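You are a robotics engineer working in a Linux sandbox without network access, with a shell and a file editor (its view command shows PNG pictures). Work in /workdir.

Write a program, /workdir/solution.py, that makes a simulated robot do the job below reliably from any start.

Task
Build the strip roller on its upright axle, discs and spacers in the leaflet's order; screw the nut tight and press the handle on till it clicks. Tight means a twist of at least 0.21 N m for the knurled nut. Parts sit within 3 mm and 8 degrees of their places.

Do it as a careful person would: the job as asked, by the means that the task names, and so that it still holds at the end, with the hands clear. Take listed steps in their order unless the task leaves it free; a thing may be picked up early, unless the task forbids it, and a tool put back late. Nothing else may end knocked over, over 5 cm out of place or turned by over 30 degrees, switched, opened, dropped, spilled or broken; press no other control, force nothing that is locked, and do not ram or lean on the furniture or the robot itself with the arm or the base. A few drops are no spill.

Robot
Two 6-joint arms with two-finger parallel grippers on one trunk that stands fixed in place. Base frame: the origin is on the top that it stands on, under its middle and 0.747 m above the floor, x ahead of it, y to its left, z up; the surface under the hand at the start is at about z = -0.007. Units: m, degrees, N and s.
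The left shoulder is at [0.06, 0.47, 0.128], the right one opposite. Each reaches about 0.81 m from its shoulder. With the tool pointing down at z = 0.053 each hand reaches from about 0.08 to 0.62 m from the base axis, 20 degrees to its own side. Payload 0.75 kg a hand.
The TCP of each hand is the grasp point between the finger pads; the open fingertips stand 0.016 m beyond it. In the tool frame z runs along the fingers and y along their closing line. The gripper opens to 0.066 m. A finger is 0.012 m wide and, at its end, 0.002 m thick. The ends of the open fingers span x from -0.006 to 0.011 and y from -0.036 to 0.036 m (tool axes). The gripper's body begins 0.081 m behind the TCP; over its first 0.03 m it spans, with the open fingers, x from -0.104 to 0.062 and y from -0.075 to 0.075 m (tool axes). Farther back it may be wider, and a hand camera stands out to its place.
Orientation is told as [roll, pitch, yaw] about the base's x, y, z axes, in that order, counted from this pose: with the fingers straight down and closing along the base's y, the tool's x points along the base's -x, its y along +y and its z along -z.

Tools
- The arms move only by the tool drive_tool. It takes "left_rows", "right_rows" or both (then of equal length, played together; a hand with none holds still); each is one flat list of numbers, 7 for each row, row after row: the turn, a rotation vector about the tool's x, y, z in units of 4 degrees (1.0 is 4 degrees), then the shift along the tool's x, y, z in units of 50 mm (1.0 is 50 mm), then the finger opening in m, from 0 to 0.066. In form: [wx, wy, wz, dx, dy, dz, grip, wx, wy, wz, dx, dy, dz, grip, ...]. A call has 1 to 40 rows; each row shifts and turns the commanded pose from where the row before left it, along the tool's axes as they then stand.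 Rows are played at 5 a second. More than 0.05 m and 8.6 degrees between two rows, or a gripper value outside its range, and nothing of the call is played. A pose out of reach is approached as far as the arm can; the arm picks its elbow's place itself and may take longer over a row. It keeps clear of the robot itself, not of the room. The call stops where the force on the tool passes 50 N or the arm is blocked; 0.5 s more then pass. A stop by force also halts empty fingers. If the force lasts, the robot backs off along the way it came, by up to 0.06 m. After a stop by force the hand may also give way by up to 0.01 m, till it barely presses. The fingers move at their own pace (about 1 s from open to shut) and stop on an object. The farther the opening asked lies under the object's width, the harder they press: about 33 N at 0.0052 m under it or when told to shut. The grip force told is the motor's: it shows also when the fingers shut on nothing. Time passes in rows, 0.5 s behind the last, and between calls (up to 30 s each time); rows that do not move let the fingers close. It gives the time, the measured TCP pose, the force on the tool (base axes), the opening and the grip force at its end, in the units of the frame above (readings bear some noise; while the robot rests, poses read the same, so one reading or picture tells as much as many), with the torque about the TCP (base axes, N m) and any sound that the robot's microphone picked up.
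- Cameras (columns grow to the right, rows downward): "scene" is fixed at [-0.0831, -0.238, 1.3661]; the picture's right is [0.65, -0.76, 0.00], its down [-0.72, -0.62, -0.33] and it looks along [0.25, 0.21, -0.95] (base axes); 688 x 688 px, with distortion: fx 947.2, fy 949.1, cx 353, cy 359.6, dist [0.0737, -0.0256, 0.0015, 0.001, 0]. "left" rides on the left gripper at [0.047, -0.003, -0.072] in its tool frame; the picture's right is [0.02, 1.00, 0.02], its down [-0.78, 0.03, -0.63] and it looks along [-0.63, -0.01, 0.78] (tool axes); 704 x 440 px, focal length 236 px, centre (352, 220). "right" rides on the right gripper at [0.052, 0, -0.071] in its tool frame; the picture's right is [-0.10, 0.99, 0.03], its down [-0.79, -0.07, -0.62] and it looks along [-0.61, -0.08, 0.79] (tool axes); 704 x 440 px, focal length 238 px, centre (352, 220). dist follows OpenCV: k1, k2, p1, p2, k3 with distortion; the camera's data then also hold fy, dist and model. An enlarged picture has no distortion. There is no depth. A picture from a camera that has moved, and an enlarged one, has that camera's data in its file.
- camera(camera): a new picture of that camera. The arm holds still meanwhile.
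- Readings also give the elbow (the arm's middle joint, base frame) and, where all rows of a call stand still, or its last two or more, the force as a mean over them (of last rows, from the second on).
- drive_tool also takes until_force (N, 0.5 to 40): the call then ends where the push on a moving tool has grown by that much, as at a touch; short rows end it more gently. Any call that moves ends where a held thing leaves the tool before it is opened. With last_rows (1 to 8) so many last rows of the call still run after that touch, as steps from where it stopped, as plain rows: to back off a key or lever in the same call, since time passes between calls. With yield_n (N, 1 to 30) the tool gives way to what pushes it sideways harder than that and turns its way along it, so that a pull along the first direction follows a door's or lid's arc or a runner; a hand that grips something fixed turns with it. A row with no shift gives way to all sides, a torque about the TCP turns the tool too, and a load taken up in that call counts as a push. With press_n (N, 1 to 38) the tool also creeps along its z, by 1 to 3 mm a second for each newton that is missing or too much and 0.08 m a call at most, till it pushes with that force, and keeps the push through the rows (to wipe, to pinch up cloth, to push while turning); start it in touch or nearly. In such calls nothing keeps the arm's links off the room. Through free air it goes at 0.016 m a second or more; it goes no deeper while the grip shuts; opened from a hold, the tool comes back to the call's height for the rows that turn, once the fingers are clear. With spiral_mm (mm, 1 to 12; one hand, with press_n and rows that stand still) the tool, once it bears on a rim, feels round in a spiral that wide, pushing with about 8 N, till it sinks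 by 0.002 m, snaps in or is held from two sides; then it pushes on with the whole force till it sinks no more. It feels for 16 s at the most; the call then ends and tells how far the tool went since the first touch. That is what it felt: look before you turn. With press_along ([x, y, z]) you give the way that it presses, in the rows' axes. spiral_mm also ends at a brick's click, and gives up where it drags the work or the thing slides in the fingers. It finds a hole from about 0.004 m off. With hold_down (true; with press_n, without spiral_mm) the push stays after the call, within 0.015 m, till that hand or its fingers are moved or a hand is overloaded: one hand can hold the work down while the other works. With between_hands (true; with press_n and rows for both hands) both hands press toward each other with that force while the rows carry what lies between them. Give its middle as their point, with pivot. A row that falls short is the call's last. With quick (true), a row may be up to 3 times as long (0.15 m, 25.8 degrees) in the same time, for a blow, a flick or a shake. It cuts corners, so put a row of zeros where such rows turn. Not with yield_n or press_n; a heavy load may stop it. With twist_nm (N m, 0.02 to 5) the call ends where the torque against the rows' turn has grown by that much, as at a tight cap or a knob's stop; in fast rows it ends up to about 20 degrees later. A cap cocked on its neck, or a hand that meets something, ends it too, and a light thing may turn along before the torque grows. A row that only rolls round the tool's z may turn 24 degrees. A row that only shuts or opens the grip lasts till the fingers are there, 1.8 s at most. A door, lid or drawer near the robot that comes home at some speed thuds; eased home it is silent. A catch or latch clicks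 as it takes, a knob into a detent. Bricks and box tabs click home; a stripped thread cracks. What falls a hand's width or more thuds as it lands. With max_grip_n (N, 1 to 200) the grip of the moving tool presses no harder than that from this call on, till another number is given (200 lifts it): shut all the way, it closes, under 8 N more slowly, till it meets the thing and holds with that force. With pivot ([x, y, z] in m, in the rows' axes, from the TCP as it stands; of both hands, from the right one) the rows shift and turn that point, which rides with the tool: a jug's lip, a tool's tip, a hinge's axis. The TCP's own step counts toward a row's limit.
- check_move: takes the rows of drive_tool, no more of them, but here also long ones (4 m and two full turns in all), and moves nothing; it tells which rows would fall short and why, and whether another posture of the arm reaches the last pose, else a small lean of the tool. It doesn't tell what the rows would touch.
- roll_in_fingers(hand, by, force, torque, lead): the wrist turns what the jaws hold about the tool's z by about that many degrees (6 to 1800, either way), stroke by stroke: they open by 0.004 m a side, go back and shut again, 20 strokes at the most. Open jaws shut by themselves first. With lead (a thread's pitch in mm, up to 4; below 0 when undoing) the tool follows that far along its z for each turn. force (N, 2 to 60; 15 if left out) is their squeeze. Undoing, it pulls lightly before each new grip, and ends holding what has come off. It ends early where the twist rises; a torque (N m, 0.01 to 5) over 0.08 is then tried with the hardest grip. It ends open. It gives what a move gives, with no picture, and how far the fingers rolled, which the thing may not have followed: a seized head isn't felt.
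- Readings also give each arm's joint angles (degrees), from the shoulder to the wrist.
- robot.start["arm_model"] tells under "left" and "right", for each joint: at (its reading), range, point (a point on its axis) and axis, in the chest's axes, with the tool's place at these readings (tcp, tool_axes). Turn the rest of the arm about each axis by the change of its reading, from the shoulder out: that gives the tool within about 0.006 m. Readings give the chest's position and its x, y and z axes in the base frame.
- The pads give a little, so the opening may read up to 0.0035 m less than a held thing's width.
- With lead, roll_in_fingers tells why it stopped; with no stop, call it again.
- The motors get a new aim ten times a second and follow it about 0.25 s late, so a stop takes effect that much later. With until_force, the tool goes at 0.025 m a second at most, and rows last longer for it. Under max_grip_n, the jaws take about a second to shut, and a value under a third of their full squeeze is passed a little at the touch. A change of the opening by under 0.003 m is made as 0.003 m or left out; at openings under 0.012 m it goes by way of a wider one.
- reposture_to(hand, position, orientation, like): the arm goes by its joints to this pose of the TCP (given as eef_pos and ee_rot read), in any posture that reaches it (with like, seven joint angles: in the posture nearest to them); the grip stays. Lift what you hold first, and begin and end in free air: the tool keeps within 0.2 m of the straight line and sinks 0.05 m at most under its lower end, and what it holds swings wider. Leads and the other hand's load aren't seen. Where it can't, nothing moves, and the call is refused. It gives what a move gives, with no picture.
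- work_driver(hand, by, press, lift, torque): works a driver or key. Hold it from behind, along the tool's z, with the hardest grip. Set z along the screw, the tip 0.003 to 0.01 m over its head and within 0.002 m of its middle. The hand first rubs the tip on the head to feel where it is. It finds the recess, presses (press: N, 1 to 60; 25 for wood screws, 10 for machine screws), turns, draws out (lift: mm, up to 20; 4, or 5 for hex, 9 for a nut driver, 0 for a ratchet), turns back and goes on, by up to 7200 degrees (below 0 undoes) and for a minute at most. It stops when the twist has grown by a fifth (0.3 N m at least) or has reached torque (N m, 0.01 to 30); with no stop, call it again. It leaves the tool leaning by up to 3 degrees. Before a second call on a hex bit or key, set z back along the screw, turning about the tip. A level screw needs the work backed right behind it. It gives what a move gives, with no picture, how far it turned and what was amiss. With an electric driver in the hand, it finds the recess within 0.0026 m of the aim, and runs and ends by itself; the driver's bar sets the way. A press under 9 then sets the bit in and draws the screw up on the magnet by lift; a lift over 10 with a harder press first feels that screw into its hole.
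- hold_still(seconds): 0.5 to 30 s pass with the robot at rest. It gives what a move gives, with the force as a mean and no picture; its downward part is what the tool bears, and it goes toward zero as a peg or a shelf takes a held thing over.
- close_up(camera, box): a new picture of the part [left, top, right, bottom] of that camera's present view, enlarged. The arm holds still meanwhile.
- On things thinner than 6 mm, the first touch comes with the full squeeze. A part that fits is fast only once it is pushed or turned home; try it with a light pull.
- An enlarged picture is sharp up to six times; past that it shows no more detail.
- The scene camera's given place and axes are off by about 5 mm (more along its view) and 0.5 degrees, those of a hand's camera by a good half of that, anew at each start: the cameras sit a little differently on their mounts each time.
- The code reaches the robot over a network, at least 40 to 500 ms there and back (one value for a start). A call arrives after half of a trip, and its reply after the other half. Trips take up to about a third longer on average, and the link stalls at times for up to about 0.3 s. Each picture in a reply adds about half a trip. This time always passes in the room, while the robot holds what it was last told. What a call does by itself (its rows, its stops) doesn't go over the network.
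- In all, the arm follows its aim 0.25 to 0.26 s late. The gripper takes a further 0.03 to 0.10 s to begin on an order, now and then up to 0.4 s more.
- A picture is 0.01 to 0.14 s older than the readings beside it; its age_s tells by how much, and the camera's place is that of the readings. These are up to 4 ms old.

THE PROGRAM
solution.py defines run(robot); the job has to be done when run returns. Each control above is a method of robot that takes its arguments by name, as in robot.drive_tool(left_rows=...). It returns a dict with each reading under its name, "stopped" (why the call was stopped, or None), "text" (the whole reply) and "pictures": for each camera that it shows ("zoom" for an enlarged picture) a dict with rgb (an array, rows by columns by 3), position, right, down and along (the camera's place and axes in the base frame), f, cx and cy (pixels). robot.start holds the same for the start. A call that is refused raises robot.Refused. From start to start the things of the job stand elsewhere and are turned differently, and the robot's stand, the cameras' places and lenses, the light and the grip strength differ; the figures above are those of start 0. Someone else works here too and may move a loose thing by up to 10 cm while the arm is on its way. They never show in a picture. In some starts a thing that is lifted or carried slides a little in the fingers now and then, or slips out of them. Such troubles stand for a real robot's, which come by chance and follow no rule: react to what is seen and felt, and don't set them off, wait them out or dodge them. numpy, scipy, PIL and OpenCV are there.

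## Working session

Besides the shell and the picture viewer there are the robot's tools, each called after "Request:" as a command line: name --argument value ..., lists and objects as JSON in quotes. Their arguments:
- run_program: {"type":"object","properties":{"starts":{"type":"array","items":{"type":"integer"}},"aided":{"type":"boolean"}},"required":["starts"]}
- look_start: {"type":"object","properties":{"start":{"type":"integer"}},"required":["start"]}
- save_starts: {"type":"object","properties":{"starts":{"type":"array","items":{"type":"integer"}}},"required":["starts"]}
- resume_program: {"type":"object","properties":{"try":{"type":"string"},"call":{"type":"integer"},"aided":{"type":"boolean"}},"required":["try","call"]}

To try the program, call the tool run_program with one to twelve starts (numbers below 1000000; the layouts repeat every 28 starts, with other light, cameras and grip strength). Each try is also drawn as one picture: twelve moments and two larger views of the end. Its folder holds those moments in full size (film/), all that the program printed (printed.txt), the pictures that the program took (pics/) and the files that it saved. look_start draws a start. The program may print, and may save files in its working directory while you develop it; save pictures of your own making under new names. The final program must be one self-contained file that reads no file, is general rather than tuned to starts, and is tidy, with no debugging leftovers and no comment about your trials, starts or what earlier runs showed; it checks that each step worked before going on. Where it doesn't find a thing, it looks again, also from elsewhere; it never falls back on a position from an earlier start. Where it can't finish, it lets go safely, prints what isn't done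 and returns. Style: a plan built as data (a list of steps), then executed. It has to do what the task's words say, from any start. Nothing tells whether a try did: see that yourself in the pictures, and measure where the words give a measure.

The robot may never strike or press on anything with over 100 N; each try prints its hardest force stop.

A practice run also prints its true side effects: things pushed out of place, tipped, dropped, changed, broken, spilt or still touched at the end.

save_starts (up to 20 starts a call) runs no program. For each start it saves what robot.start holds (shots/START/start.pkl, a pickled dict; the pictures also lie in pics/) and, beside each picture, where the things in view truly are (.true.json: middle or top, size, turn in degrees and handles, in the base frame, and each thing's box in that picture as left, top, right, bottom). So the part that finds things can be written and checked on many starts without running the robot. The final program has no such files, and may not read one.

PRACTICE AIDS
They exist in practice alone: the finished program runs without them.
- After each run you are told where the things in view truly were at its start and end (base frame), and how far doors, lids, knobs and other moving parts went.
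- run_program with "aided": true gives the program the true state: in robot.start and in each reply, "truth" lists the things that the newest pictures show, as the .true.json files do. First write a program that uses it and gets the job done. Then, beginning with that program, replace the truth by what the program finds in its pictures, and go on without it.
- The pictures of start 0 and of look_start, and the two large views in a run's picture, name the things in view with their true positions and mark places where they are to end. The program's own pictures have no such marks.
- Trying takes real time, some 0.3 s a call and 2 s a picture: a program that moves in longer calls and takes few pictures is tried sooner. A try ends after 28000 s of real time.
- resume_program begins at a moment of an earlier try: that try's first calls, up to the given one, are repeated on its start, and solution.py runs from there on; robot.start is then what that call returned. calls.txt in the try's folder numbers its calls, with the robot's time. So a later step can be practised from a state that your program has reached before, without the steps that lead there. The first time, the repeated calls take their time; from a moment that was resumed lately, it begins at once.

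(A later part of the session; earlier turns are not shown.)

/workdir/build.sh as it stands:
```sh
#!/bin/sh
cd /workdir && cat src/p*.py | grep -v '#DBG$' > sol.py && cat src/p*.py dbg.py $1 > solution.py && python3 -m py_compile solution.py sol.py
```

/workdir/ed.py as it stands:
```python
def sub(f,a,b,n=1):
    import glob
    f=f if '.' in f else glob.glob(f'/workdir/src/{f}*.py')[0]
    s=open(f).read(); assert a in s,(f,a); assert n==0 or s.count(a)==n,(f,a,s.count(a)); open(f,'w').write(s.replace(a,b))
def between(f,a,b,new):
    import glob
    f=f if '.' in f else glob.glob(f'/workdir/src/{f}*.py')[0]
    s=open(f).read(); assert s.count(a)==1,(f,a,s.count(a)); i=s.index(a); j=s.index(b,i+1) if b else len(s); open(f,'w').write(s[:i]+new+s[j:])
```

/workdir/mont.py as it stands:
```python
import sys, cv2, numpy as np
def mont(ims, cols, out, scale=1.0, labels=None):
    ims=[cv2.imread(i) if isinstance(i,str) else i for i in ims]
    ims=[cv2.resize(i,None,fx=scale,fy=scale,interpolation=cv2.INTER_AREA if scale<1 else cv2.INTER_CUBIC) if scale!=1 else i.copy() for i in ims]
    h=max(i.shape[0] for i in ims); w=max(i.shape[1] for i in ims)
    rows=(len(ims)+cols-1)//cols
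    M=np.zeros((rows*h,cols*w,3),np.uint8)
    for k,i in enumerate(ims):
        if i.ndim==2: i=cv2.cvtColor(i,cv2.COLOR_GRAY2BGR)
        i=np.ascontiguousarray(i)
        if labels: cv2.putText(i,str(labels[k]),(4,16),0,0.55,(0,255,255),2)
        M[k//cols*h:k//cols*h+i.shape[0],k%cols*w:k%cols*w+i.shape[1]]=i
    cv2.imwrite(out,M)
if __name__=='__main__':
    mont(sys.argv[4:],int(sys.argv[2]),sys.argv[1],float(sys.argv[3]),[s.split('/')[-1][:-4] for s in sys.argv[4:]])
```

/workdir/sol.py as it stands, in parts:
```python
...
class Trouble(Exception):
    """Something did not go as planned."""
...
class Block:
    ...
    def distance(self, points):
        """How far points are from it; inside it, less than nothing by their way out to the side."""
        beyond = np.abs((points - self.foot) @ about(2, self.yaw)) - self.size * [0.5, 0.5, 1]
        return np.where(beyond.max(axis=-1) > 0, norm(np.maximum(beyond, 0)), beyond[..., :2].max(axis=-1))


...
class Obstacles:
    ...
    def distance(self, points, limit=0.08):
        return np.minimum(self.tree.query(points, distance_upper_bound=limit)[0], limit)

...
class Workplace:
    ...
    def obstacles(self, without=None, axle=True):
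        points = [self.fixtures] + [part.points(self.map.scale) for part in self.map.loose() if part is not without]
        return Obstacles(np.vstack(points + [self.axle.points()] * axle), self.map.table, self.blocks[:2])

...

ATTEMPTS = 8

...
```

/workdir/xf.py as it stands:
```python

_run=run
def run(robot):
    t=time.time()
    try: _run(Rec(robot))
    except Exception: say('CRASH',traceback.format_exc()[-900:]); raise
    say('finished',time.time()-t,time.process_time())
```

View /workdir/runs/031_start113/film.png

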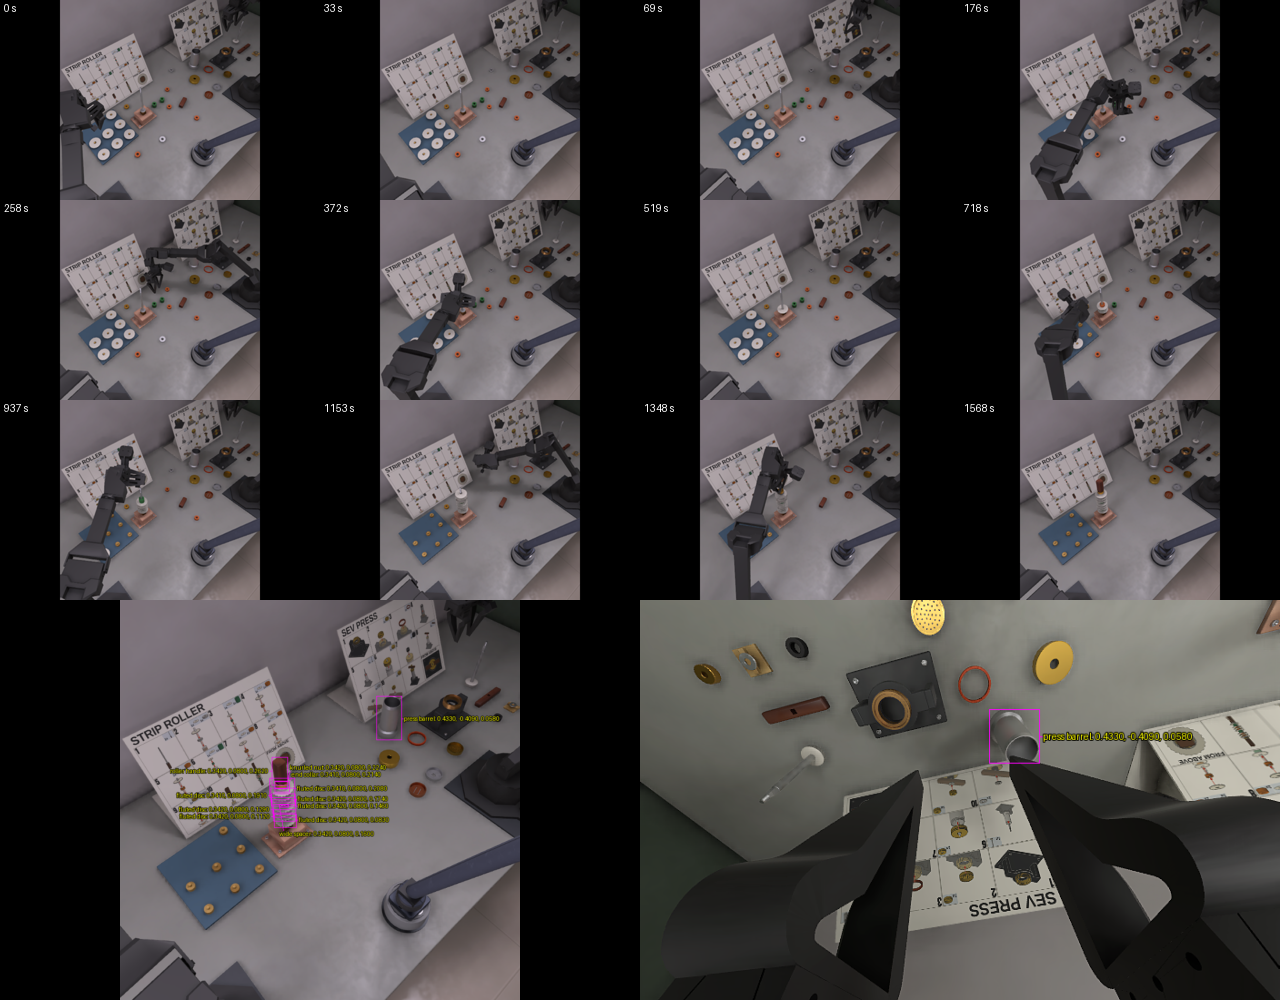

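```bash
cd /workdir && grep -v '#DBG' src/p7_handling.py
```

```text
# ----------------------------------------------------------------------------- finding stray parts

UPRIGHT = np.eye(3)[None]
LYING = np.array([lying(yaw) for yaw in np.arange(0, 180, 10) * DEG])
TILTED = np.array([about(2, yaw) @ about(1, tilt) for tilt in np.arange(15, 76, 15) * DEG
                   for yaw in np.linspace(0, 2 * np.pi, int(24 * np.sin(tilt)), endpoint=False)])
ANY_WAY = np.vstack([UPRIGHT, LYING, TILTED])
LEDGES = (0.0, 0.01, 0.022, STAND_BLOCK[2])  # the heights of what a part may have come to rest on


class Searching(Workplace):
    """Finds parts that have been moved or have fallen."""

    def half_height(self, kind):
        return self.map.scale * SHAPES[kind].height / 2

    def vacant(self, kind, places):
        """Whether places are on the table, and apart from the axle, the known parts and, but for a disc, the pegs."""
        taken = [part.p for part in self.map.parts if part.there or part.on_peg and kind != "disc"]
        return on_table(places) & (cKDTree(np.array([self.axle.foot] + taken)[:, :2]).query(places[..., :2])[0] > 0.019)

    def ground(self, points, margin=0.0):
        """The height of what is beneath points: the table, the board or the stand."""
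        return self.map.table + np.max([block.height_at(points, margin) for block in self.blocks], axis=0)

    def lift_of(self, kind, p, R, margin):
        """How far a part in this pose would be above the ground."""
        points = Part(kind, p, R).points(self.map.scale)
        return np.min(points[:, 2] - self.ground(points, margin))

    def stray_rings(self, view, kind):
        """Poses in which a picture shows an upright ring that is not on the map, with their scores."""
        scale, top = self.map.scale, self.map.rest_height(kind) + self.half_height(kind)
        rings = ring_candidates(view, [(kind, scale, top + ledge) for ledge in LEDGES if not SHAPES[kind].square])
        return ranked((p, np.eye(3), score) for _, _, p, score in rings
                      if self.vacant(kind, p) and has_colour(view, kind, scale, p))

    def search(self, kind, last_seen=None):
        """Looks for a part where the fixed camera hints at one, around where it was last seen, and then all over."""
        self.park()
        rings, changes = [], []
        for view, earlier in zip(self.scene_views(), self.overview):
            rings += self.stray_rings(view, kind)
            for area in changed_areas(view, earlier, self.map.table + 0.01):
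                changes += [pose for pose in self.seek_resting(view, kind, area) if pose[2] > 0.4]
        last_seen = np.r_[(self.axle.stand if last_seen is None else last_seen)[:2], self.map.table + 0.01]

        def in_order(hints):
            return [hint[0] for hint in sorted(hints, key=lambda hint: max(norm(hint[0] - last_seen), 0.1) - hint[2])]

        rings, changes = in_order(rings), in_order(changes)
        grid = box_points([0.1, -0.4, last_seen[2]], [0.55, 0.5, last_seen[2]], 0.115)
        spots = [*rings[:4], *changes[:1], last_seen, *(last_seen + circle(0.08, 0.0, 5)), *rings[4:12], *changes[1:6],
                 *sorted(grid, key=lambda p: norm(p - last_seen))]
        for k, spot in enumerate(spots):
            if all(norm(spot - other) > 0.03 for other in spots[:k]) and self.inspect(kind, spot):
                return
        raise Trouble(f"a {kind} is nowhere to be seen")

    def seek_resting(self, view, kind, places):
        """The poses in which a picture best shows a part that stands, and one that lies, at any of the places."""
        places = np.c_[places[:, :2], self.ground(places)][self.vacant(kind, places)]
        for turns, height in ((UPRIGHT, self.half_height(kind)), (LYING, self.map.scale * SHAPES[kind].radius)):
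            yield from seek_part([view], kind, self.map.scale, places + height * Z, turns)

    def fit_stray(self, views, kind, poses):
        """The best possible fit begun at any of the poses. A part is taken to lie level unless it clearly does not."""
        def fit(starts, turns):
            p, R, _ = fit_closely(views, kind, self.map.scale, starts, np.eye(3) * 0.01, turns)
            # Each picture is judged by itself, as the cameras' places never quite agree.
            each = [fit_closely([view], kind, self.map.scale, [(p, R)], np.eye(3) * 0.002)[2] for view in views]
            return p, R, np.mean(each) * (self.lift_of(kind, p, R, -0.005) > -0.012 / len(views))

        p, R, support = fit(poses, np.eye(3) * 0.2)
        resting = fit([(p, np.eye(3) if abs(R[2, 2]) > 0.7 else lying(bearing_of(R[:, 2])))], [0.2 * Z])
        return resting if resting[2] > support - 0.08 else (p, R, support)

    def spot_strays(self, view, kind, spot, reach):
        """Yields the poses near a spot in which one picture may show a part, the level ones first."""
        scale, poses, given = self.map.scale, [], []
        for middle in spot + box_points([-reach, -reach, 0], [reach, reach, 0], 0.06):
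            poses += self.seek_resting(view, kind, middle + box_points([-0.03, -0.03, 0], [0.03, 0.03, 0], 0.003))
        fits = [fit_closely([view], kind, scale, [pose], *ON_THE_LEVEL)
                for pose in self.stray_rings(view, kind)[:3] + ranked(poses)[:6]]
        for p, R, support in ranked(fits)[:4]:
            new = all(norm(p - old) > 0.02 for old in given)
            if new and support > 0.6 and self.lift_of(kind, p, R, -0.005) > -0.005:
                given.append(p)
                yield p, R, support
        level = np.r_[spot[:2], self.map.table + 0.008] + box_points([-0.06, -0.06, 0], [0.06, 0.06, 0], 0.003)
        places = np.vstack([level[self.vacant(kind, level)] + ledge * Z for ledge in LEDGES])
        if len(places):
            p, R, support = self.fit_stray([view], kind, seek_part([view], kind, scale, places, ANY_WAY, 6))
            if support > 0.6:
                yield p, R, support

    def inspect(self, kind, spot):
        """Looks closely for a part near a spot, and tells whether one was found."""
        hand = self.go_to_see(self.hands, spot, 0.22, lambda sight, _: -sight[:, 2], 0.07)
        if not hand:
            return False
        view = hand.look(around(spot, 0.085))
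        return any(self.confirm(hand, kind, view, *pose[:2]) for pose in self.spot_strays(view, kind, spot, 0.09))

    def confirm(self, hand, kind, first, p, R):
        """Looks from another side at what a picture showed, and puts the part on the map if both agree."""
        def merit(sight, _):
            return 0.3 * abs(sight @ R[:, 2]) - abs(sight @ unit(p - first.c) - 0.8)

        if not self.go_to_see([hand], p, 0.16, merit, 0.04):
            return False
        part = self.locate(kind, [first, hand.look(around(p, 0.07))], p, R)
        self.map.parts += [part] if part else []
        return part is not None

    def locate(self, kind, views, p, R):
        """The part that two pictures show near a pose, or None."""
        along = box_points([-0.0025, -0.0025, -0.035], [0.0025, 0.0025, 0.035], 0.0025) @ swing(Z, p - views[0].c).T
        poses = [(p, R), *itertools.islice(self.spot_strays(views[1], kind, p, 0.03), 1),
                 *seek_part(views, kind, self.map.scale, p + along, ANY_WAY, 5)]
        p, R, support = self.fit_stray(views, kind, poses)
        rival = max([self.fit_stray(views, other, [(p, R)])[2] for other in LOOK_ALIKES
                     if kind in LOOK_ALIKES and other != kind], default=0.0)
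        floating = self.lift_of(kind, p, R, 0.005) > 0.006
        if support < max(0.8 if floating else 0.65, rival) or not self.vacant(kind, p):
            return None
        on_peg = kind == "disc" and abs(p[2] - self.map.rest_height(kind, True)) < 0.003 and has_peg(views[0], p)
        return Part(kind, p, R, on_peg)


# ----------------------------------------------------------------------------- picking and placing

LEANS = np.arange(-35, 46, 5) * DEG
BEST_LEAN = 35 * DEG
ALL_ROUND = np.arange(0, 360, 10) * DEG
QUARTERS = np.arange(0, 360, 90) * DEG
PLAYS = (0.018, 0.010)  # how much wider than a part the fingers open, as a rule and where room is short
LEAST_MERIT = 0.002
HOPELESS = -0.03
CLEAR_FIT = 0.92
FINGER_CORNER = TIP + 0.009 * X
HOOK_LEANS, HOOK_DEPTH = np.radians([40, 30, 50]), 0.0045


@dataclass
class Load:
    """A part's pose in the axes of the tool that holds it."""
    kind: str
    scale: float
    p: np.ndarray
    R: np.ndarray

    def points(self):
        return self.scale * SHAPES[self.kind].surface @ self.R.T + self.p

    def tool_pose(self, p, R):
        """Where the tool stands when the part has this pose."""
        return p - R @ self.R.T @ self.p, R @ self.R.T

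    def part_pose(self, p, R):
        """Where the part is when the tool has this pose."""
        return p + R @ self.p, R @ self.R


@dataclass
class Grasp:
    hand: Hand
    part: Part
    yaw: float
    lean: float
    opening: float
    merit: float


def strain(q):
    """A small cost, comparable with metres of clearance, for stretched or twisted postures."""
    stretch = np.maximum(60 * DEG - q[..., 2], 0) + np.maximum(35 * DEG - q[..., 4], 0)
    return 0.012 * stretch + 0.001 * q[..., 3] ** 2 + 0.0002 * q[..., 5] ** 2


def merit_of(hand, q, obstacles, width):
    """The worst of the room less the strain along the first axis of an array of joint angles."""
    return np.min(np.minimum(obstacles.clearance(hand, q, fine=True, width=width), 0.02) - strain(q), axis=0)


def grasp_headings(part):
    """The headings from which a part can be taken, in groups that give the same hold on it."""
    if abs(part.R[2, 2]) < 0.99:
        return bearing_of(part.R[:, 2]) + QUARTERS[::2, None]
    return [bearing_of(part.R[:, 0]) + QUARTERS if SHAPES[part.kind].square else ALL_ROUND]


class Handling(Searching):
    """Picks parts up, keeps track of them in the hand, and sets them down."""

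    def __init__(self, robot):
        super().__init__(robot)
        self.tried = []
        self.lost = []

    def opening_for(self, kind, play=PLAYS[0]):
        return min(OPEN, 2 * self.map.scale * SHAPES[kind].radius + play)

    def grasp_pose(self, part, yaw, lean):
        """The tool's pose with the pads on a part and the fingertips just off what it rests on."""
        floor = part.p[2] - 0.009 if part.on_peg else max(part.points(self.map.scale)[:, 2].min(), self.map.table)
        height = max(part.p[2] - floor, 0.008)
        depth = min((height - 0.0015 - 0.0045 * abs(np.sin(lean))) / np.cos(lean), 0.011)
        R = attitude(yaw, lean)
        return np.r_[part.p[:2], floor + height] - R @ (TIP + 0.003 * X - depth * Z), R

    def load_of(self, part, p, R):
        """A part's pose in a tool at this pose. Of a ring, the face toward the wrist counts as its top."""
        axes = R.T @ part.R
        flip = axes[2, 2] > 0 and not SHAPES[part.kind].square
        return Load(part.kind, self.map.scale, R.T @ (part.p - p) * [1, 0, 1], axes @ FLIP if flip else axes)

    def best_turn(self, hand, load, target, obstacles):
        """Of the axes that a held part may have at its target, the easiest for the arm, and their merit."""
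        places, turns = target
        merits = merit_of(hand, hand.inverse(*load.tool_pose(places[:, None], turns)), obstacles,
                          self.opening_for(load.kind))
        return turns[merits.argmax()], merits.max()

    def best_grasp(self, parts, target):
        """The way to take one of the parts that leaves the most room, both there and at its target.

        Parts near the axle come first, as the growing stack leaves less and less room for them.
        """
        best = Grasp(None, None, 0.0, 0.0, OPEN, -0.5)
        for play, part in itertools.product(PLAYS, sorted(parts, key=lambda part: norm(part.p - self.axle.stand))):
            if best.merit > (7 if part.on_peg else 3) * LEAST_MERIT:
                break
            obstacles, opening = self.obstacles(without=part), self.opening_for(part.kind, play)
            for lean, hand, yaws in itertools.product(LEANS[::-1], self.hands, grasp_headings(part)):
                cost = 0.01 * abs(lean - BEST_LEAN) * part.upright + 0.001 * (hand is not self.active)
                cost += (PLAYS[0] - play) / 2
                p, R = self.grasp_pose(part, yaws, lean)
                approach = np.linspace(hand.inverse(p, R), hand.inverse(*hand.hover(p, R)), 3)
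                merits = merit_of(hand, approach, obstacles, opening) - cost
                for old in self.tried:
                    merits -= 0.003 * (norm(old.part.p - part.p) < 0.01) * (np.abs(wrap(yaws - old.yaw)) < 0.5)
                k = merits.argmax()
                if merits[k] > best.merit:
                    there = self.best_turn(hand, self.load_of(part, p[k], R[k]), target, obstacles)[1] - cost
                    if there > best.merit:
                        best = Grasp(hand, part, yaws[k], lean, opening, min(merits[k], there))
        return best

    def check_place(self, hand, part):
        """Looks at a loose part, updates its place, and gives the picture."""
        shape, scale = SHAPES[part.kind], self.map.scale
        view = hand.look(around(part.p, np.hypot(shape.radius, shape.height / 2) + 0.014))
        freedom = np.diag([0.003, 0.003, 0.0002]), [] if part.upright and not shape.square else [0.1 * Z]
        fits = [fit_closely([view], part.kind, scale, [(part.p, part.R)], *freedom)]
        if fits[0][2] < CLEAR_FIT:
            places = part.p + box_points([-0.012, -0.012, 0], [0.012, 0.012, 0], 0.0015)
            poses = seek_part([view], part.kind, scale, places, about(2, [-0.15, 0, 0.15]) @ part.R)
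            fits.append(fit_closely([view], part.kind, scale, poses, *freedom))
        p, R, support = best_of(fits)
        if support < 0.55:
            part.there = False
            self.lost.append((part.kind, part.p))
            raise Trouble(f"the {part.kind} is no longer where it was")
        part.p, part.R = p, R
        return view

    def descend(self, hand, p, R, pause=0.012):
        """From hovering, brings the tool down to a pose, with a pause to aim at the given height over it."""
        hand.move(p + (pause + 0.002) * Z, R)
        hand.settle(p + pause * Z, R, [0.002, 0.002, 0.005])
        hand.move(p + 0.003 * Z, R)
        hand.settle(p, R, [0.0012, 0.0012, 0.0008])

    def pick(self, grasp):
        hand, part = grasp.hand, grasp.part
        self.tried.append(grasp)
        hand.opening = grasp.opening
        self.travel(hand, hand.inverse(*hand.hover(*self.grasp_pose(part, grasp.yaw, grasp.lean))))
        self.check_place(hand, part)
        p, R = self.grasp_pose(part, grasp.yaw, grasp.lean)
        self.descend(hand, p, R, max(np.ptp(part.points(self.map.scale)[:, 2]), 0.012))
        self.check_place(hand, part)
        if norm(self.grasp_pose(part, grasp.yaw, grasp.lean)[0] - hand.pose[0]) > 0.004:
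            raise Trouble(f"the fingers did not get around the {part.kind}")
        load = self.load_of(part, *hand.pose)
        hand.grip(0.0)
        hand.load, part.there = load, False
        hand.move(p + 0.025 * Z, R, speed=0.15)
        hand.move(*hand.hover(p, R))
        self.check_load(hand)

    def feel_load(self, hand):
        """Whether the fingers still hold their part; if not, it is noted as lost."""
        load = hand.load
        if load and (hand.opening > 0 or hand.width < load.scale * SHAPES[load.kind].radius):
            self.lost.append((load.kind, hand.pose[0]))
            hand.load = None
        return hand.load is not None

    def check_load(self, hand):
        """Looks at the part in the hand, and updates its pose there."""
        load = hand.load
        if not self.feel_load(hand):
            raise Trouble(f"the {load.kind} is not in the hand")
        tcp, axes = hand.pose
        view = hand.look((load.points() + 0.008 * unit(load.points() - load.p)) @ axes.T + tcp)
        tcp, axes = hand.pose
        p, R = load.part_pose(tcp, axes)
        freedom = (axes * [0.002, 0.0005, 0.002]).T, [0.2 * axes[:, 1], 0.03 * np.cross(axes[:, 1], R[:, 2])]
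        fits = [fit_closely([view], load.kind, load.scale, [(p, R)], *freedom)]
        if fits[0][2] < CLEAR_FIT:
            places = p + box_points([-0.012, 0, -0.012], [0.012, 0, 0.012], 0.002) @ axes.T
            turns = rot(np.outer(np.arange(-40, 41, 8) * DEG, axes[:, 1])) @ R
            poses = seek_part([view], load.kind, load.scale, places, [R])
            poses += seek_part([view], load.kind, load.scale, places, turns, 3)
            fits.append(fit_closely([view], load.kind, load.scale, poses, *freedom))
        p, R, support = max(fits, key=lambda fit: fit[2] - 0.3 * norm(rotvec(fit[1] @ R.T)) - 10 * norm(fit[0] - p))
        if support > 0.5:
            load.p, load.R = axes.T @ (p - tcp), axes.T @ R

    def free_spots(self, kind):
        """Poses in which a part can rest on the table with room around it, those between the arms first."""
        spots = box_points([0.16, -0.25, self.map.table], [0.46, 0.3, self.map.table], 0.02)
        room = self.obstacles().distance(spots + 0.01 * Z)
        scores = 3 * room - np.max([norm(spots - hand.shoulder) for hand in self.hands], axis=0)
        for _ in range(6):
            spot = spots[np.argmax(np.where(room > 0.05, scores, -np.inf))]
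            scores[norm(spots - spot) < 0.07] = -np.inf
            if SHAPES[kind].square:
                for yaw in ALL_ROUND[::3]:
                    yield Part(kind, spot + self.map.scale * SHAPES[kind].radius * Z, lying(yaw))
            else:
                yield Part(kind, spot + self.half_height(kind) * Z)

    @staticmethod
    def table_target(part):
        yaws = QUARTERS if SHAPES[part.kind].square else ALL_ROUND
        return part.p + np.outer([0, 0.05], Z), part.R @ about(2, yaws)

    def set_down(self, hand, spots):
        """Sets the held part down in the first of the poses that the hand can reach."""
        obstacles = self.obstacles()
        for part in spots:
            turn, merit = self.best_turn(hand, hand.load, self.table_target(part), obstacles)
            if merit > 0:
                break
        else:
            raise Trouble(f"there is no room to set the {hand.load.kind} down")
        self.travel(hand, hand.inverse(*hand.load.tool_pose(part.p + 0.05 * Z, turn)))
        self.check_load(hand)
        self.descend(hand, *hand.load.tool_pose(part.p + 0.001 * Z, turn))
        hand.grip(self.opening_for(part.kind))
        hand.load = None
        self.map.parts.append(part)
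        hand.move(*hand.hover(*hand.pose))

    def room_to_take(self, parts):
        return self.best_grasp(parts, self.table_target(next(self.free_spots(parts[0].kind)))).merit

    def best_draw(self, part, hooks, R):
        """The hand, hook and shift that draw a part to where it is easiest to take; None if none gains anything."""
        obstacles, start, least, best = self.obstacles(without=part), part.p, self.room_to_take([part]), None
        for shift in np.vstack([circle(length, count=12) for length in (0.03, 0.055)]):
            way = np.linspace(start, start + shift, 9)
            room = obstacles.distance(way)
            if room.min() < min(room[0] - 0.001, SHAPES[part.kind].radius + 0.004):
                continue
            for hand in self.hands:
                poses = [pose for p in way[::4] for pose in ((p + hooks, R), hand.hover(p + hooks, R))]
                merits = merit_of(hand, np.array([hand.inverse(*pose) for pose in poses]), obstacles, 0.0)
                if merits.max() > least - LEAST_MERIT:
                    part.p = way[-1]
                    onward, part.p = self.room_to_take([part]), start
                    merit = min(onward, merits.max() + 0.1 * onward)
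                    if merit > least:
                        least, best = merit, (hand, merits.argmax(), shift)
        return best

    def draw_clear(self, part):
        """Hooks a standing ring by its bore with a corner of the shut fingers, and draws it to a freer place."""
        turns = np.vstack([attitude(ALL_ROUND, lean) for lean in HOOK_LEANS])
        hooks = (self.half_height(part.kind) - HOOK_DEPTH) * Z - turns @ FINGER_CORNER
        best = self.best_draw(part, hooks, turns)
        if not best:
            return
        hand, k, shift = best
        hand.opening, hook, R = 0.0, hooks[k], turns[k]
        self.travel(hand, hand.inverse(*hand.hover(part.p + hook, R)))
        self.check_place(hand, part)
        self.descend(hand, part.p + hook, R)
        part.p = part.p + shift
        hand.move(part.p + hook, R, speed=0.1, touching=True)
        hand.move(hand.pose[0] + 0.02 * Z, R, speed=0.15)
        hand.move(*hand.hover(part.p + hook, R))
        self.check_place(hand, part)

    def empty_hands(self):
        hand = self.active
        if hand and self.feel_load(hand):
            self.set_down(hand, self.free_spots(hand.load.kind))

    def find_lost(self):
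        while self.lost:
            self.search(*self.lost.pop())
```

```bash
cd /workdir && export OMP_NUM_THREADS=1; cat > t64.py <<'E'
"""t64.py RUN cols idx... : montage of chosen pictures"""
import sys,glob,cv2
from mont import mont
run,cols=sys.argv[1],int(sys.argv[2]); I=list(map(int,sys.argv[3:]))
F=sorted(glob.glob(f'runs/{run}/pics/*.png'),key=lambda f:int(f.split('/')[-1].split('_')[0]))
mont([cv2.resize(cv2.imread(F[k]),(704,440)) for k in I],cols,'v/a.png',2.0/cols,['%d'%k for k in I])
E
python t64.py 031_start113 4 105 115 116 117 118 128 129 130 131 141 142 143 159 169 170 171 202 203 204 205
```

```text
(no output)
```

View /workdir/v/a.png

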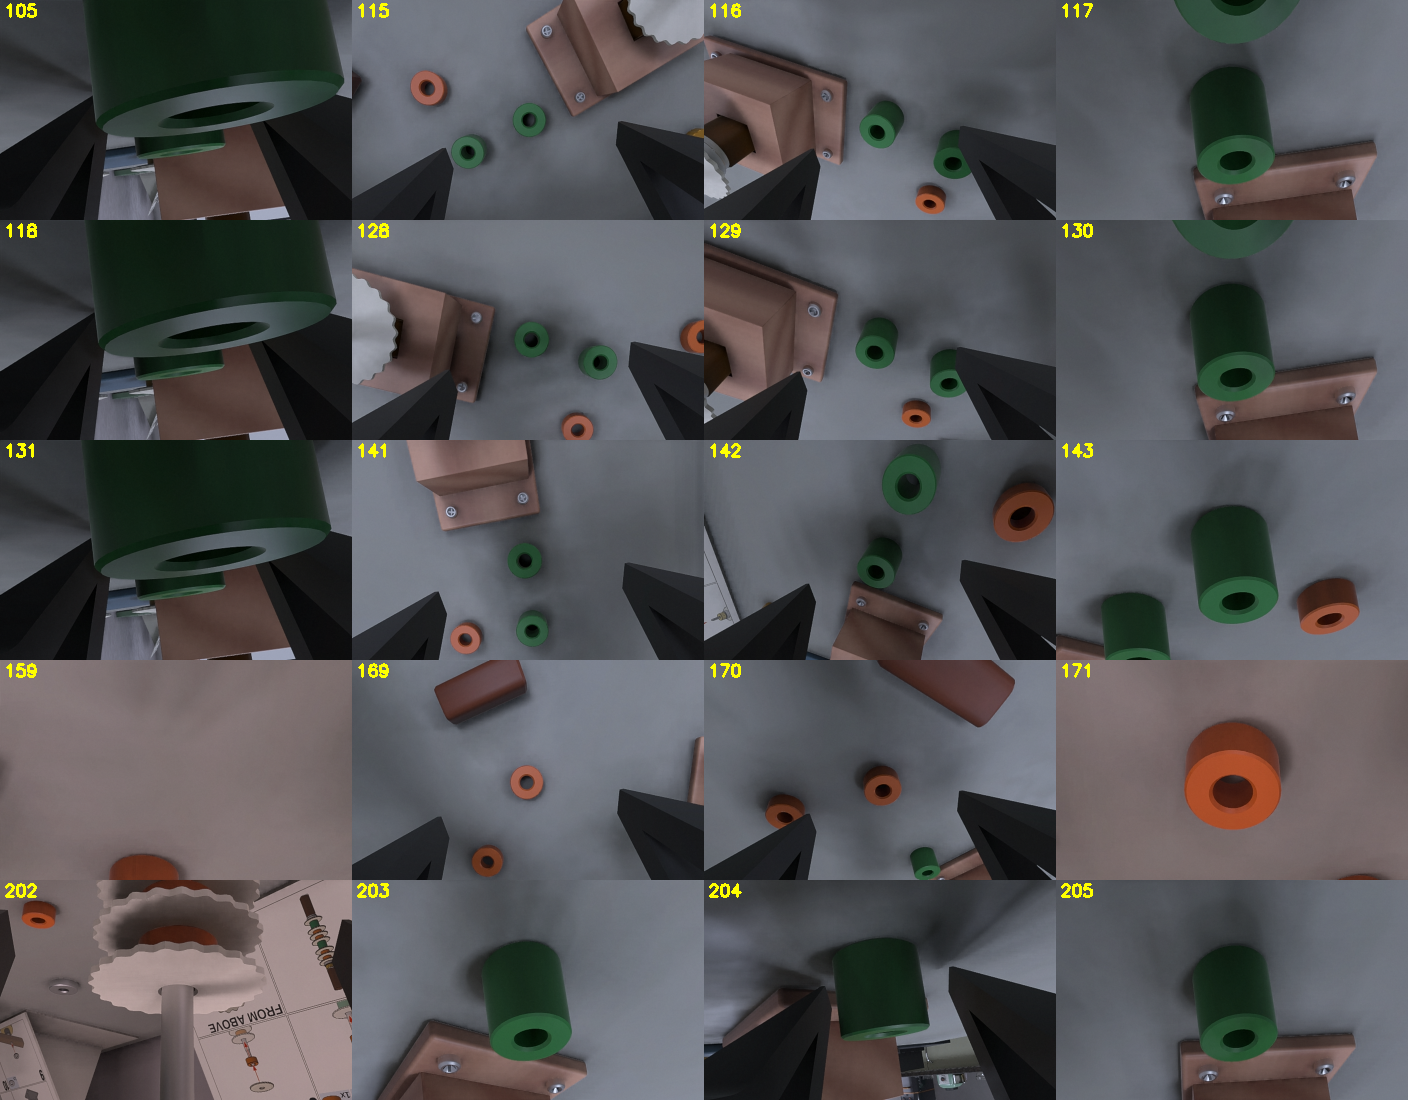

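```bash
cd /workdir && cp -r src src_031 && cp solution.py solution_031.py && grep -n "class Obstacles" -A62 src/p4_room.py | grep -v '#DBG'; grep -n "def obstacles" -A22 src/p6_job.py; grep -n "def go_to_see" -A40 src/p6_job.py | grep -v '#DBG'; grep -n "def has_in_view" -B2 -A10 src/p5_motion.py; grep -n "def pick" -A24 src/p7_handling.py
```

```text
24:    def obstacles(self, without=None, axle=True):
25-        points = [self.fixtures] + [part.points(self.map.scale) for part in self.map.loose() if part is not without]
26-        return Obstacles(np.vstack(points + [self.axle.points()] * axle), self.map.table, self.blocks[:2])
27-
28-    def travel(self, hand, goal, rooms=FAR_ROUND):
29-        """Takes a hand to given joint angles, after parking the other one."""
30-        if self.active not in (None, hand):
31-            self.park()
32-        self.active = hand
33-        hand.follow(self.obstacles().route(hand, goal, rooms), speed=0.7 if hand.load else 1.0)
34-
35-    def park(self):
36-        if self.active is not None:
37-            self.travel(self.active, self.active.posture(*PARK))
38-            self.active = None
39-
40-    def scene_views(self):
41-        size = np.array(self.robot.start["pictures"]["scene"]["rgb"].shape[1::-1])
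42-        corners = [np.array([i, j]) * 0.31 for i in range(3) for j in range(3)]
43-        boxes = [np.r_[size * corner, size * (corner + 0.38)].astype(int).tolist() for corner in corners]
44-        return [View(self.scene, self.robot.close_up(camera="scene", box=box)["pictures"]["zoom"]) for box in boxes]
45-
46-    def survey(self):
155:    def go_to_see(self, hands, target, distance, merit, size=0.03):
156-        """Takes a hand to where its camera sees the target best, from the distance or farther; gives it, or None.
157-
158-        merit rates lines of sight and joint angles; nothing may block the line beyond size from the target.
159-        """
160-        obstacles, choices = self.obstacles(), []
161-        for hand in hands:
162-            yaw, lean, tilt, far = self.rng.uniform([-2.8, -0.6, -0.5, 0], [2.8, 1.1, 0.5, 1.9], (1200, 4)).T
163-            far = np.maximum(far, 1)
164-            R = about(2, yaw + bearing_of(target - hand.shoulder)) @ about(0, tilt) @ attitude(0.0, lean)
165-            camera = hand.true_mount()[0]
166-            sight = R @ unit(TIP + 0.015 * X - camera)
167-            q = hand.inverse(target - distance * far[:, None] * sight - R @ camera, R)
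168-            line = target - sight[:, None] * np.linspace(size, distance * far, 16).T[..., None]
169-            good = (obstacles.clearance(hand, q, width=OPEN) > 0.025) & (obstacles.distance(line).min(axis=1) > 0.008)
170-            scores = np.where(good, merit(sight, q) + 0.1 * (hand is self.active) - 2 * far, -np.inf)
171-            choices += [(scores[k], hand, q[k]) for k in np.argsort(-scores)[:3] if np.isfinite(scores[k])]
172-        for _, hand, q in sorted(choices, key=lambda choice: -choice[0]):
173-            hand.opening = hand.opening if hand.load else OPEN
174-            with contextlib.suppress(NoWay):
175-                self.travel(hand, q)
176-                return hand
178-        return None
179-
180-    def read_leaflet(self):
181-        """The spacers in the leaflet's order."""
182-        facing = np.cross(self.leaflet.up, self.leaflet.right)
183-        for icon in SPACER_ICONS:
184-            spacers = read_spacers(self.leaflet, self.views)
185-            if all(spacers.count(kind) == KIT.get(kind) for kind in spacers):
187-                self.views = []
188-                return spacers
189-            hand = self.go_to_see(self.hands, self.leaflet.at(*icon), 0.25, lambda sight, _: sight @ facing)
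190-            self.views += [hand.look()] if hand else []
191-        raise Trouble("the leaflet cannot be read")
148-        self.play(np.zeros((2, 6)), max_grip_n=force)
149-
150:    def has_in_view(self, points):
151-        """Whether the camera sees points, given in tool axes, past the fingers and what they hold."""
152-        c, C = self.true_mount()
153-
154-        def project(p):
155-            v = (p - c) @ C
156-            return v[..., :2] / np.maximum(v[..., 2:], 1e-3)
157-
158-        seen = np.all(np.abs(project(points)) < [1.3, 0.85], axis=-1)
159-        for body in [self.load.points()] + [(FINGER_WEDGE + self.width / 2 * Y) * [1, side, 1] for side in (-1, 1)]:
160-            sides = ConvexHull(project(body)).equations
283:    def pick(self, grasp):
284-        hand, part = grasp.hand, grasp.part
285-        say('pick', part.kind, part.p * 1e3, hand.name, grasp.yaw / DEG, grasp.lean / DEG, round(grasp.opening * 1e3), grasp.merit * 1e3)  #DBG
286-        self.tried.append(grasp)
287-        hand.opening = grasp.opening
288-        self.travel(hand, hand.inverse(*hand.hover(*self.grasp_pose(part, grasp.yaw, grasp.lean))))
289-        self.check_place(hand, part)
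290-        p, R = self.grasp_pose(part, grasp.yaw, grasp.lean)
291-        self.descend(hand, p, R, max(np.ptp(part.points(self.map.scale)[:, 2]), 0.012))
292-        self.check_place(hand, part)
293-        say('  at', (hand.pose[0] - p) * 1e3, hand.force)  #DBG
294-        if norm(self.grasp_pose(part, grasp.yaw, grasp.lean)[0] - hand.pose[0]) > 0.004:
295-            raise Trouble(f"the fingers did not get around the {part.kind}")
296-        load = self.load_of(part, *hand.pose)
297-        hand.grip(0.0)
298-        hand.load, part.there = load, False
299-        hand.move(p + 0.025 * Z, R, speed=0.15)
300-        hand.move(*hand.hover(p, R))
301-        self.check_load(hand)
302-
303-    def feel_load(self, hand):
304-        """Whether the fingers still hold their part; if not, it is noted as lost."""
305-        load = hand.load
306-        if load and (hand.opening > 0 or hand.width < load.scale * SHAPES[load.kind].radius):
307-            self.lost.append((load.kind, hand.pose[0]))
```

```bash
cd /workdir && grep -v '#DBG' src/p5_motion.py | sed -n '1,290p'
```

```text
# ----------------------------------------------------------------------------- moving a hand

SAG = np.radians([0, 1.5, 2.1, 1.8, 2.1, 0])  # how far each joint hangs, per metre of lever
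FRICTION = np.radians([0.3, 0.54, 0.42, 0.18, 0.12, 0.28])  # how far each joint trails its aim
LONGEST_REACH = 0.59  # from shoulder to wrist, with the elbow still bent
BORNE = 14  # an upward force, beyond any friction, that tells of the hand resting on something
STIFFNESS = np.array([200, 195, 210, 85, 85, 20])  # of each joint, in N m per radian


class Hand(Arm):
    """Drives one arm through joint angles, making up for its sag and friction."""

    def __init__(self, robot, name):
        super().__init__(name, robot.start)
        self.robot, self.opening, self.load, self.heard_click = robot, OPEN, None, False
        self.lead = np.zeros(6)  # how far the aim is ahead of each joint, sag aside
        self.note(robot.start)

    def note(self, reply):
        p, R = self.read_pose(reply)
        self.reading = np.r_[p, rotvec(R)]
        self.width = reply[self.name + "_width"]
        self.force = np.array(reply[self.name + "_contact_force"])
        self.torque = np.array(reply[self.name + "_wrist_torque"])
        self.heard_click |= bool(re.search("heard.*(click|snap)", reply["text"]))

    @property
    def q(self):
        return self.joints_at(self.reading)

    @property
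    def pose(self):
        return self.forward(self.q)

    def allows(self, q):
        """Whether joint angles are within range, with neither elbow nor wrist quite straight."""
        margin = 3 * DEG + np.abs(self.errors[:6])
        inside = np.all((q > self.limits[0] + margin) & (q < self.limits[1] - margin), axis=-1)
        return inside & (q[..., 2] > 34 * DEG) & (q[..., 4] > 15 * DEG) & (np.abs(q[..., 3]) < 140 * DEG)

    def posture(self, bearing, radius, height, lean, roll=0.0, tilt=0.0):
        """Joint angles for a pose given from the shoulder; bearings count toward the other arm."""
        yaw = -self.side * np.asarray(bearing)
        p = self.shoulder * [1, 1, 0] + heading(yaw) * np.asarray(radius)[..., None] + np.multiply.outer(height, Z)
        R = about(2, yaw) @ about(0, self.side * tilt) @ about(1, -lean) @ about(2, self.side * roll) @ DOWN
        return self.inverse(p, R)

    def hover(self, p, R):
        """The pose above a grasp, with the wrist swung toward the shoulder where the arm is too short for it."""
        p = p - 0.03 * R[..., 2] + 0.04 * Z
        wrist = p - HAND * R[..., 2] - self.shoulder
        excess = np.clip(norm(wrist) - LONGEST_REACH, 0, 0.02)[..., None]
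        return p, rot(unit(np.cross(R[..., 2], wrist)) * excess / HAND) @ R

    def levers(self, q):
        """How the TCP moves with each joint."""
        q = np.asarray(q)[..., None, :]
        return (self.forward(q + 1e-5 * np.eye(6))[0] - self.forward(q)[0]) / 1e-5

    def sag(self, q):
        return -SAG * self.levers(q)[..., 2]

    def play(self, rows, **options):
        """Plays rows, and tells whether a force or twist asked for in the options ended them."""
        for first in range(0, len(rows), 40):
            flat = np.c_[rows, np.full(len(rows), self.opening)][first:first + 40].ravel().tolist()
            reply = self.robot.drive_tool(**{self.name + "_rows": flat}, **options)
            self.note(reply)
            if reply["stopped"]:
                # A stop at a touch keeps the aim on its line; any other makes the measured pose the aim.
                self.lead = self.sag(self.q) * ("until_force" not in options)
                if "until_force" in options or "twist_nm" in options:
                    return True
                raise Trouble(f"the {self.name} hand was stopped: {reply['stopped']}")
        return False

    def follow(self, path, speed=1.0, touching=False, **options):
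        """Moves through joint angles. While touching, the aim is kept however far the arm trails."""
        path = np.vstack([self.q, path])
        if path[1:, 2].min() < 20 * DEG or np.abs(np.diff(path, axis=0)).max() > 60 * DEG:
            raise Trouble(f"a pose is out of the {self.name} hand's reach")
        lengths = self.rows_through(path)
        lengths = np.max([norm(lengths[:, :3]) / 1.5, norm(lengths[:, 3:]) / 0.65,
                          np.abs(np.diff(path, axis=0)).max(axis=1) / (7 * DEG)], axis=0) / speed
        along = np.r_[0, np.cumsum(lengths + 1e-9)]
        k = np.arange(int(along[-1]) + 3 if along[-1] > 0.2 else 1) + 0.5
        paces = np.r_[0, np.cumsum(np.minimum(np.minimum(k, k[::-1]) / 2, 1))]
        path = np.array([np.interp(paces / paces[-1] * along[-1], along, joint) for joint in path.T]).T
        leads = [self.lead]
        for step in np.diff(path, axis=0):
            leads.append(np.clip(leads[-1] + 15 * step, -FRICTION, FRICTION))
        aims = path - self.sag(path) + leads
        if self.play(self.rows_through(aims), **options):
            return True
        self.lead = aims[-1] + self.sag(self.q) - self.q
        if not touching:
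            gone = np.abs(self.q - path[0]) > 0.07 * DEG
            self.lead = np.where(gone, leads[-1], np.clip(self.lead, -FRICTION, FRICTION))
            if norm(self.forward(self.q)[0] - self.forward(path[-1])[0]) > 0.03:
                raise Trouble(f"the {self.name} hand did not get where it was sent")
        return False

    def lead_by(self, lead):
        """Eases the aim over to a given distance from where the joints stand."""
        count = int(np.abs(lead - self.lead).sum() / (3 * DEG)) + 2
        aims = self.q - self.sag(self.q) + np.linspace(self.lead, lead, count)
        self.play(self.rows_through(aims))
        self.lead = aims[-1] + self.sag(self.q) - self.q

    def push(self, p, R, force):
        """Leans on what the tool touches at this pose, with about this force."""
        self.lead_by(self.inverse(p, R) - self.q + self.levers(self.q) @ force / STIFFNESS)

    def relax(self):
        if np.any(np.abs(self.lead[:3]) > FRICTION[:3] + 0.2 * DEG):
            self.lead_by(np.zeros(6))

    def rows_through(self, path):
        p, R = self.as_read(path)
        back = np.swapaxes(R[:-1], 1, 2)
        return np.c_[rotvec(back @ R[1:]) / (4 * DEG), apply(back, np.diff(p, axis=0)) / 0.05]

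    def move(self, p, R, speed=0.4, **options):
        """Moves the tool on a straight line."""
        start, turn = self.pose
        share = np.linspace(0, 1, 21)[1:, None]
        path = self.inverse(start + share * (p - start), rot(share * rotvec(R @ turn.T)) @ turn)
        return self.follow(path, speed, **options)

    def settle(self, p, R, tolerance):
        """Moves to a pose, and again till it is within tolerance along x, y and z or something holds it back."""
        behind = np.zeros(6)
        for _ in range(8):
            if norm((self.pose[0] - p) / tolerance) < 1 and norm(rotvec(self.pose[1] @ R.T)) < 0.8 * DEG:
                break
            self.move(p, R)
            behind += self.inverse(p, R) - self.q
            if self.force[2] > BORNE or norm(behind @ self.levers(self.q)) > 0.013:
                self.lead = self.lead + behind
                break

    def grip(self, opening, force=200):
        self.opening = opening
        self.play(np.zeros((2, 6)), max_grip_n=force)

    def has_in_view(self, points):
        """Whether the camera sees points, given in tool axes, past the fingers and what they hold."""
        c, C = self.true_mount()

        def project(p):
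            v = (p - c) @ C
            return v[..., :2] / np.maximum(v[..., 2:], 1e-3)

        seen = np.all(np.abs(project(points)) < [1.3, 0.85], axis=-1)
        for body in [self.load.points()] + [(FINGER_WEDGE + self.width / 2 * Y) * [1, side, 1] for side in (-1, 1)]:
            sides = ConvexHull(project(body)).equations
            seen &= np.max(project(points) @ sides[:, :2].T + sides[:, 2], axis=-1) > 0.06
        return seen

    def look(self, points=None):
        """A new picture. It also tells the hand's pose more exactly than a move's reply does."""
        view = take_picture(self.robot, self, self.reading, points)
        self.reading = view.reading
        return view


def take_picture(robot, carrier, reading, points=None):
    """A new picture, enlarged to just hold the points if any are given."""
    if points is None:
        return View(carrier, robot.camera(camera=carrier.name)["pictures"][carrier.name])
    whole = View(carrier, robot.start["pictures"][carrier.name])
    whole.reading = reading
    pixels = np.clip(whole.update().project(points), 0, whole.size)
    size = whole.size * np.clip(np.max(np.ptp(pixels, axis=0) / whole.size), 1 / 6, 1)
    low = np.clip((pixels.min(axis=0) + pixels.max(axis=0) - size) / 2, 0, whole.size - size)
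    box = [int(round(edge)) for edge in (*low, *(low + size))]
    return View(carrier, robot.close_up(camera=carrier.name, box=box)["pictures"]["zoom"])


def around(point, radius):
    return point + radius * unit(box_points([-1] * 3, [1] * 3, 1))


# ----------------------------------------------------------------------------- keeping clear

def hand_spheres(width):
    """Spheres (x, y, z, radius) that cover the gripper, in tool axes."""
    back = np.array([0, 0.007, 0.016, 0.028, 0.043, 0.062, 0.082])
    radius = 0.005 + 0.23 * back
    fingers = [np.c_[np.full(7, 0.003), side * (width / 2 + radius - 0.002), 0.012 - back, radius] for side in (-1, 1)]
    rail = [[x, y, -0.098, 0.022] for x in (-0.015, 0.012) for y in np.linspace(-0.058, 0.058, 5)]
    bracket = [[x, side * y, -0.106, 0.028] for x, y in ((-0.086, 0.008), (-0.052, 0.028)) for side in (-1, 1)]
    camera, wrist = [0.054, 0, -0.08, 0.015], [[0, 0, z, 0.04] for z in (-0.135, -0.17, -0.2)]
    return np.vstack(fingers + [rail, bracket, camera, wrist])


class Obstacles:
    """Points on everything that a hand has to keep clear of above the table, and the solid blocks among it."""

    AMPLE = 0.035

    def __init__(self, points, table, blocks=()):
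        self.tree, self.table, self.blocks = cKDTree(points, compact_nodes=False, balanced_tree=False), table, blocks

    def distance(self, points, limit=0.08):
        return np.minimum(self.tree.query(points, distance_upper_bound=limit)[0], limit)

    def gaps(self, hand, q, fine=False, width=None):
        """The least gap around hand, load and forearm, for each row of joint angles.

        Overlaps count threefold. So do the fingers' gaps in fine work, where they may come down to the table.
        """
        spheres = hand_spheres(max(hand.width, hand.opening) if width is None else width)
        if hand.load is not None and not fine:
            spheres = np.vstack([spheres, np.insert(hand.load.points(), 3, 0.002, axis=1)])
        elbow, wrist, p, R = hand.links(q)
        forearm = wrist[:, None] + np.linspace(0.15, 1, 6)[:, None] * (elbow - wrist)[:, None]
        centres = np.concatenate([p[:, None] + spheres[:, :3] @ np.swapaxes(R, 1, 2), forearm], axis=1)
        radii = np.r_[spheres[:, 3], np.full(6, 0.04)]
        exact = fine & (radii < 0.012)
        distances = [self.distance(centres), np.where(exact, 1.0, centres[..., 2] - self.table)]
        gaps = np.min(distances + [block.distance(centres) for block in self.blocks if fine], axis=0) - radii
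        upper = (elbow - hand.shoulder)[:, None]
        offsets = centres[:, :-6] - hand.shoulder
        share = np.clip(np.sum(offsets * upper, axis=-1, keepdims=True) / norm(UPPER_ARM) ** 2, 0, 1)
        gaps[:, :-6] = np.minimum(gaps[:, :-6], norm(offsets - share * upper) - 0.05 - radii[:-6])
        return np.minimum(np.min(gaps * np.where(exact | (gaps < 0), 3, 1), axis=1), self.AMPLE)

    def clearance(self, hand, q, **options):
        """The gaps for joint angles of any leading shape; -1 where the arm cannot be."""
        valid = hand.allows(q)
        least = np.full(valid.shape, -1.0)
        least[valid] = self.gaps(hand, q[valid], **options)
        return least

    def route(self, hand, goal, rooms):
        """Joint angles that lead to the goal with the first of the given amounts of room that there is."""
        ends = np.array([hand.q, goal])
        p, R = hand.forward(ends)
        inward = unit((hand.shoulder - p) * [1, 1, 0])
        near = [hand.inverse(p + up * Z - back * R[..., 2] + home * inward, R)
                for up in (0, 0.05, 0.12, 0.22) for back in (0, 0.06) for home in (0, 0.08)][1:]
        rng = np.random.default_rng(0)
        bearings = np.sort(-hand.side * ends[:, 0]) + [-0.3, 0.3]
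        far = hand.posture(*rng.uniform([bearings[0], 0.2, 0.12, 0], [bearings[1], 0.55, 0.44, 1.1], (160, 4)).T)
        far[:, 5] = rng.choice([*ends[:, 5], ends[:, 5].mean(), 0], len(far))
        nodes = np.vstack(near + [far])
        nodes = np.vstack([ends, nodes[self.clearance(hand, nodes) > 0.012]])
        at_ends = self.gaps(hand, ends)

        def passable(a, b, room):
            path = np.linspace(a, b, int(np.abs(b - a).max() / (1.5 * DEG)) + 3)
            away = norm(hand.forward(path)[0][:, None] - p) + 0.03 * norm(path[:, None] - ends)
            needed = np.minimum(np.min(at_ends + 0.15 * away, axis=1) - 0.004, room)
            return np.all((self.gaps(hand, path) >= needed) | (away[:, 0] < 0.015))

        for room in rooms:
            lengths = norm((nodes[:, None] - nodes) * [1, 1, 1, 0.4, 0.4, 0.2]) + 0.05
            for _ in range(300):
                before = dijkstra(lengths, indices=0, return_predecessors=True)[1]
                if before[1] < 0:
                    break
                stops = [1]
                while stops[0] != 0:
                    stops.insert(0, before[stops[0]])
                blocked = [(a, b) for a, b in zip(stops, stops[1:]) if not passable(nodes[a], nodes[b], room)]
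                if not blocked:
                    return np.vstack([np.linspace(nodes[a], nodes[b], 40) for a, b in zip(stops, stops[1:])])
                for a, b in blocked:
                    lengths[a, b] = lengths[b, a] = 0
        raise NoWay(f"there is no free way for the {hand.name} hand")
```

```bash
cd /workdir && grep -n "def check_place" -A22 src/p7_handling.py
```

```text
257:    def check_place(self, hand, part):
258-        """Looks at a loose part, updates its place, and gives the picture."""
259-        shape, scale = SHAPES[part.kind], self.map.scale
260-        view = hand.look(around(part.p, np.hypot(shape.radius, shape.height / 2) + 0.014))
261-        freedom = np.diag([0.003, 0.003, 0.0002]), [] if part.upright and not shape.square else [0.1 * Z]
262-        fits = [fit_closely([view], part.kind, scale, [(part.p, part.R)], *freedom)]
263-        if fits[0][2] < CLEAR_FIT:
264-            places = part.p + box_points([-0.012, -0.012, 0], [0.012, 0.012, 0], 0.0015)
265-            poses = seek_part([view], part.kind, scale, places, about(2, [-0.15, 0, 0.15]) @ part.R)
266-            fits.append(fit_closely([view], part.kind, scale, poses, *freedom))
267-        p, R, support = best_of(fits)
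268-        snap('place', view, kind=part.kind, p=p, R=R, scale=scale); say('  place', (p - part.p) * 1e3, support)  #DBG
269-        if support < 0.55:
270-            part.there = False
271-            self.lost.append((part.kind, part.p))
272-            raise Trouble(f"the {part.kind} is no longer where it was")
273-        part.p, part.R = p, R
274-        return view
275-
276-    def descend(self, hand, p, R, pause=0.012):
277-        """From hovering, brings the tool down to a pose, with a pause to aim at the given height over it."""
278-        hand.move(p + (pause + 0.002) * Z, R)
279-        hand.settle(p + pause * Z, R, [0.002, 0.002, 0.005])
```

```bash
cd /workdir && python - <<'E'
from ed import *
sub('p7','''    def check_place(self, hand, part):
        """Looks at a loose part, updates its place, and gives the picture."""''','''    def in_sight(self, part, view):
        """Whether nothing on the map stands between a camera and a part."""
        return self.obstacles(without=part).distance(np.linspace(part.p, view.c, 24)[6:]).min() > 0.008

    def check_place(self, hand, part):
        """Looks at a loose part, updates its place, and gives the picture."""''')
sub('p7','''        if support < 0.55:
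            part.there = False
            self.lost.append((part.kind, part.p))
            raise Trouble(f"the {part.kind} is no longer where it was")
        part.p, part.R = p, R
        return view
''','''        if support > 0.55:
            part.p, part.R = p, R
        elif self.in_sight(part, view):
            part.there = False
            self.lost.append((part.kind, part.p))
            raise Trouble(f"the {part.kind} is no longer where it was")
        return view
''')
sub('p8','ATTEMPTS = 8','ATTEMPTS = 12')
E
./build.sh xf.py && diff <(cat src_031/p*.py) <(cat src/p*.py)
```

```text
1829a1830,1833
>     def in_sight(self, part, view):
>         """Whether nothing on the map stands between a camera and a part."""
>         return self.obstacles(without=part).distance(np.linspace(part.p, view.c, 24)[6:]).min() > 0.008
> 
1842c1846,1848
<         if support < 0.55:
---
>         if support > 0.55:
>             part.p, part.R = p, R
>         elif self.in_sight(part, view):
1846d1851
<         part.p, part.R = p, R
2387c2392
< ATTEMPTS = 8
---
> ATTEMPTS = 12
```

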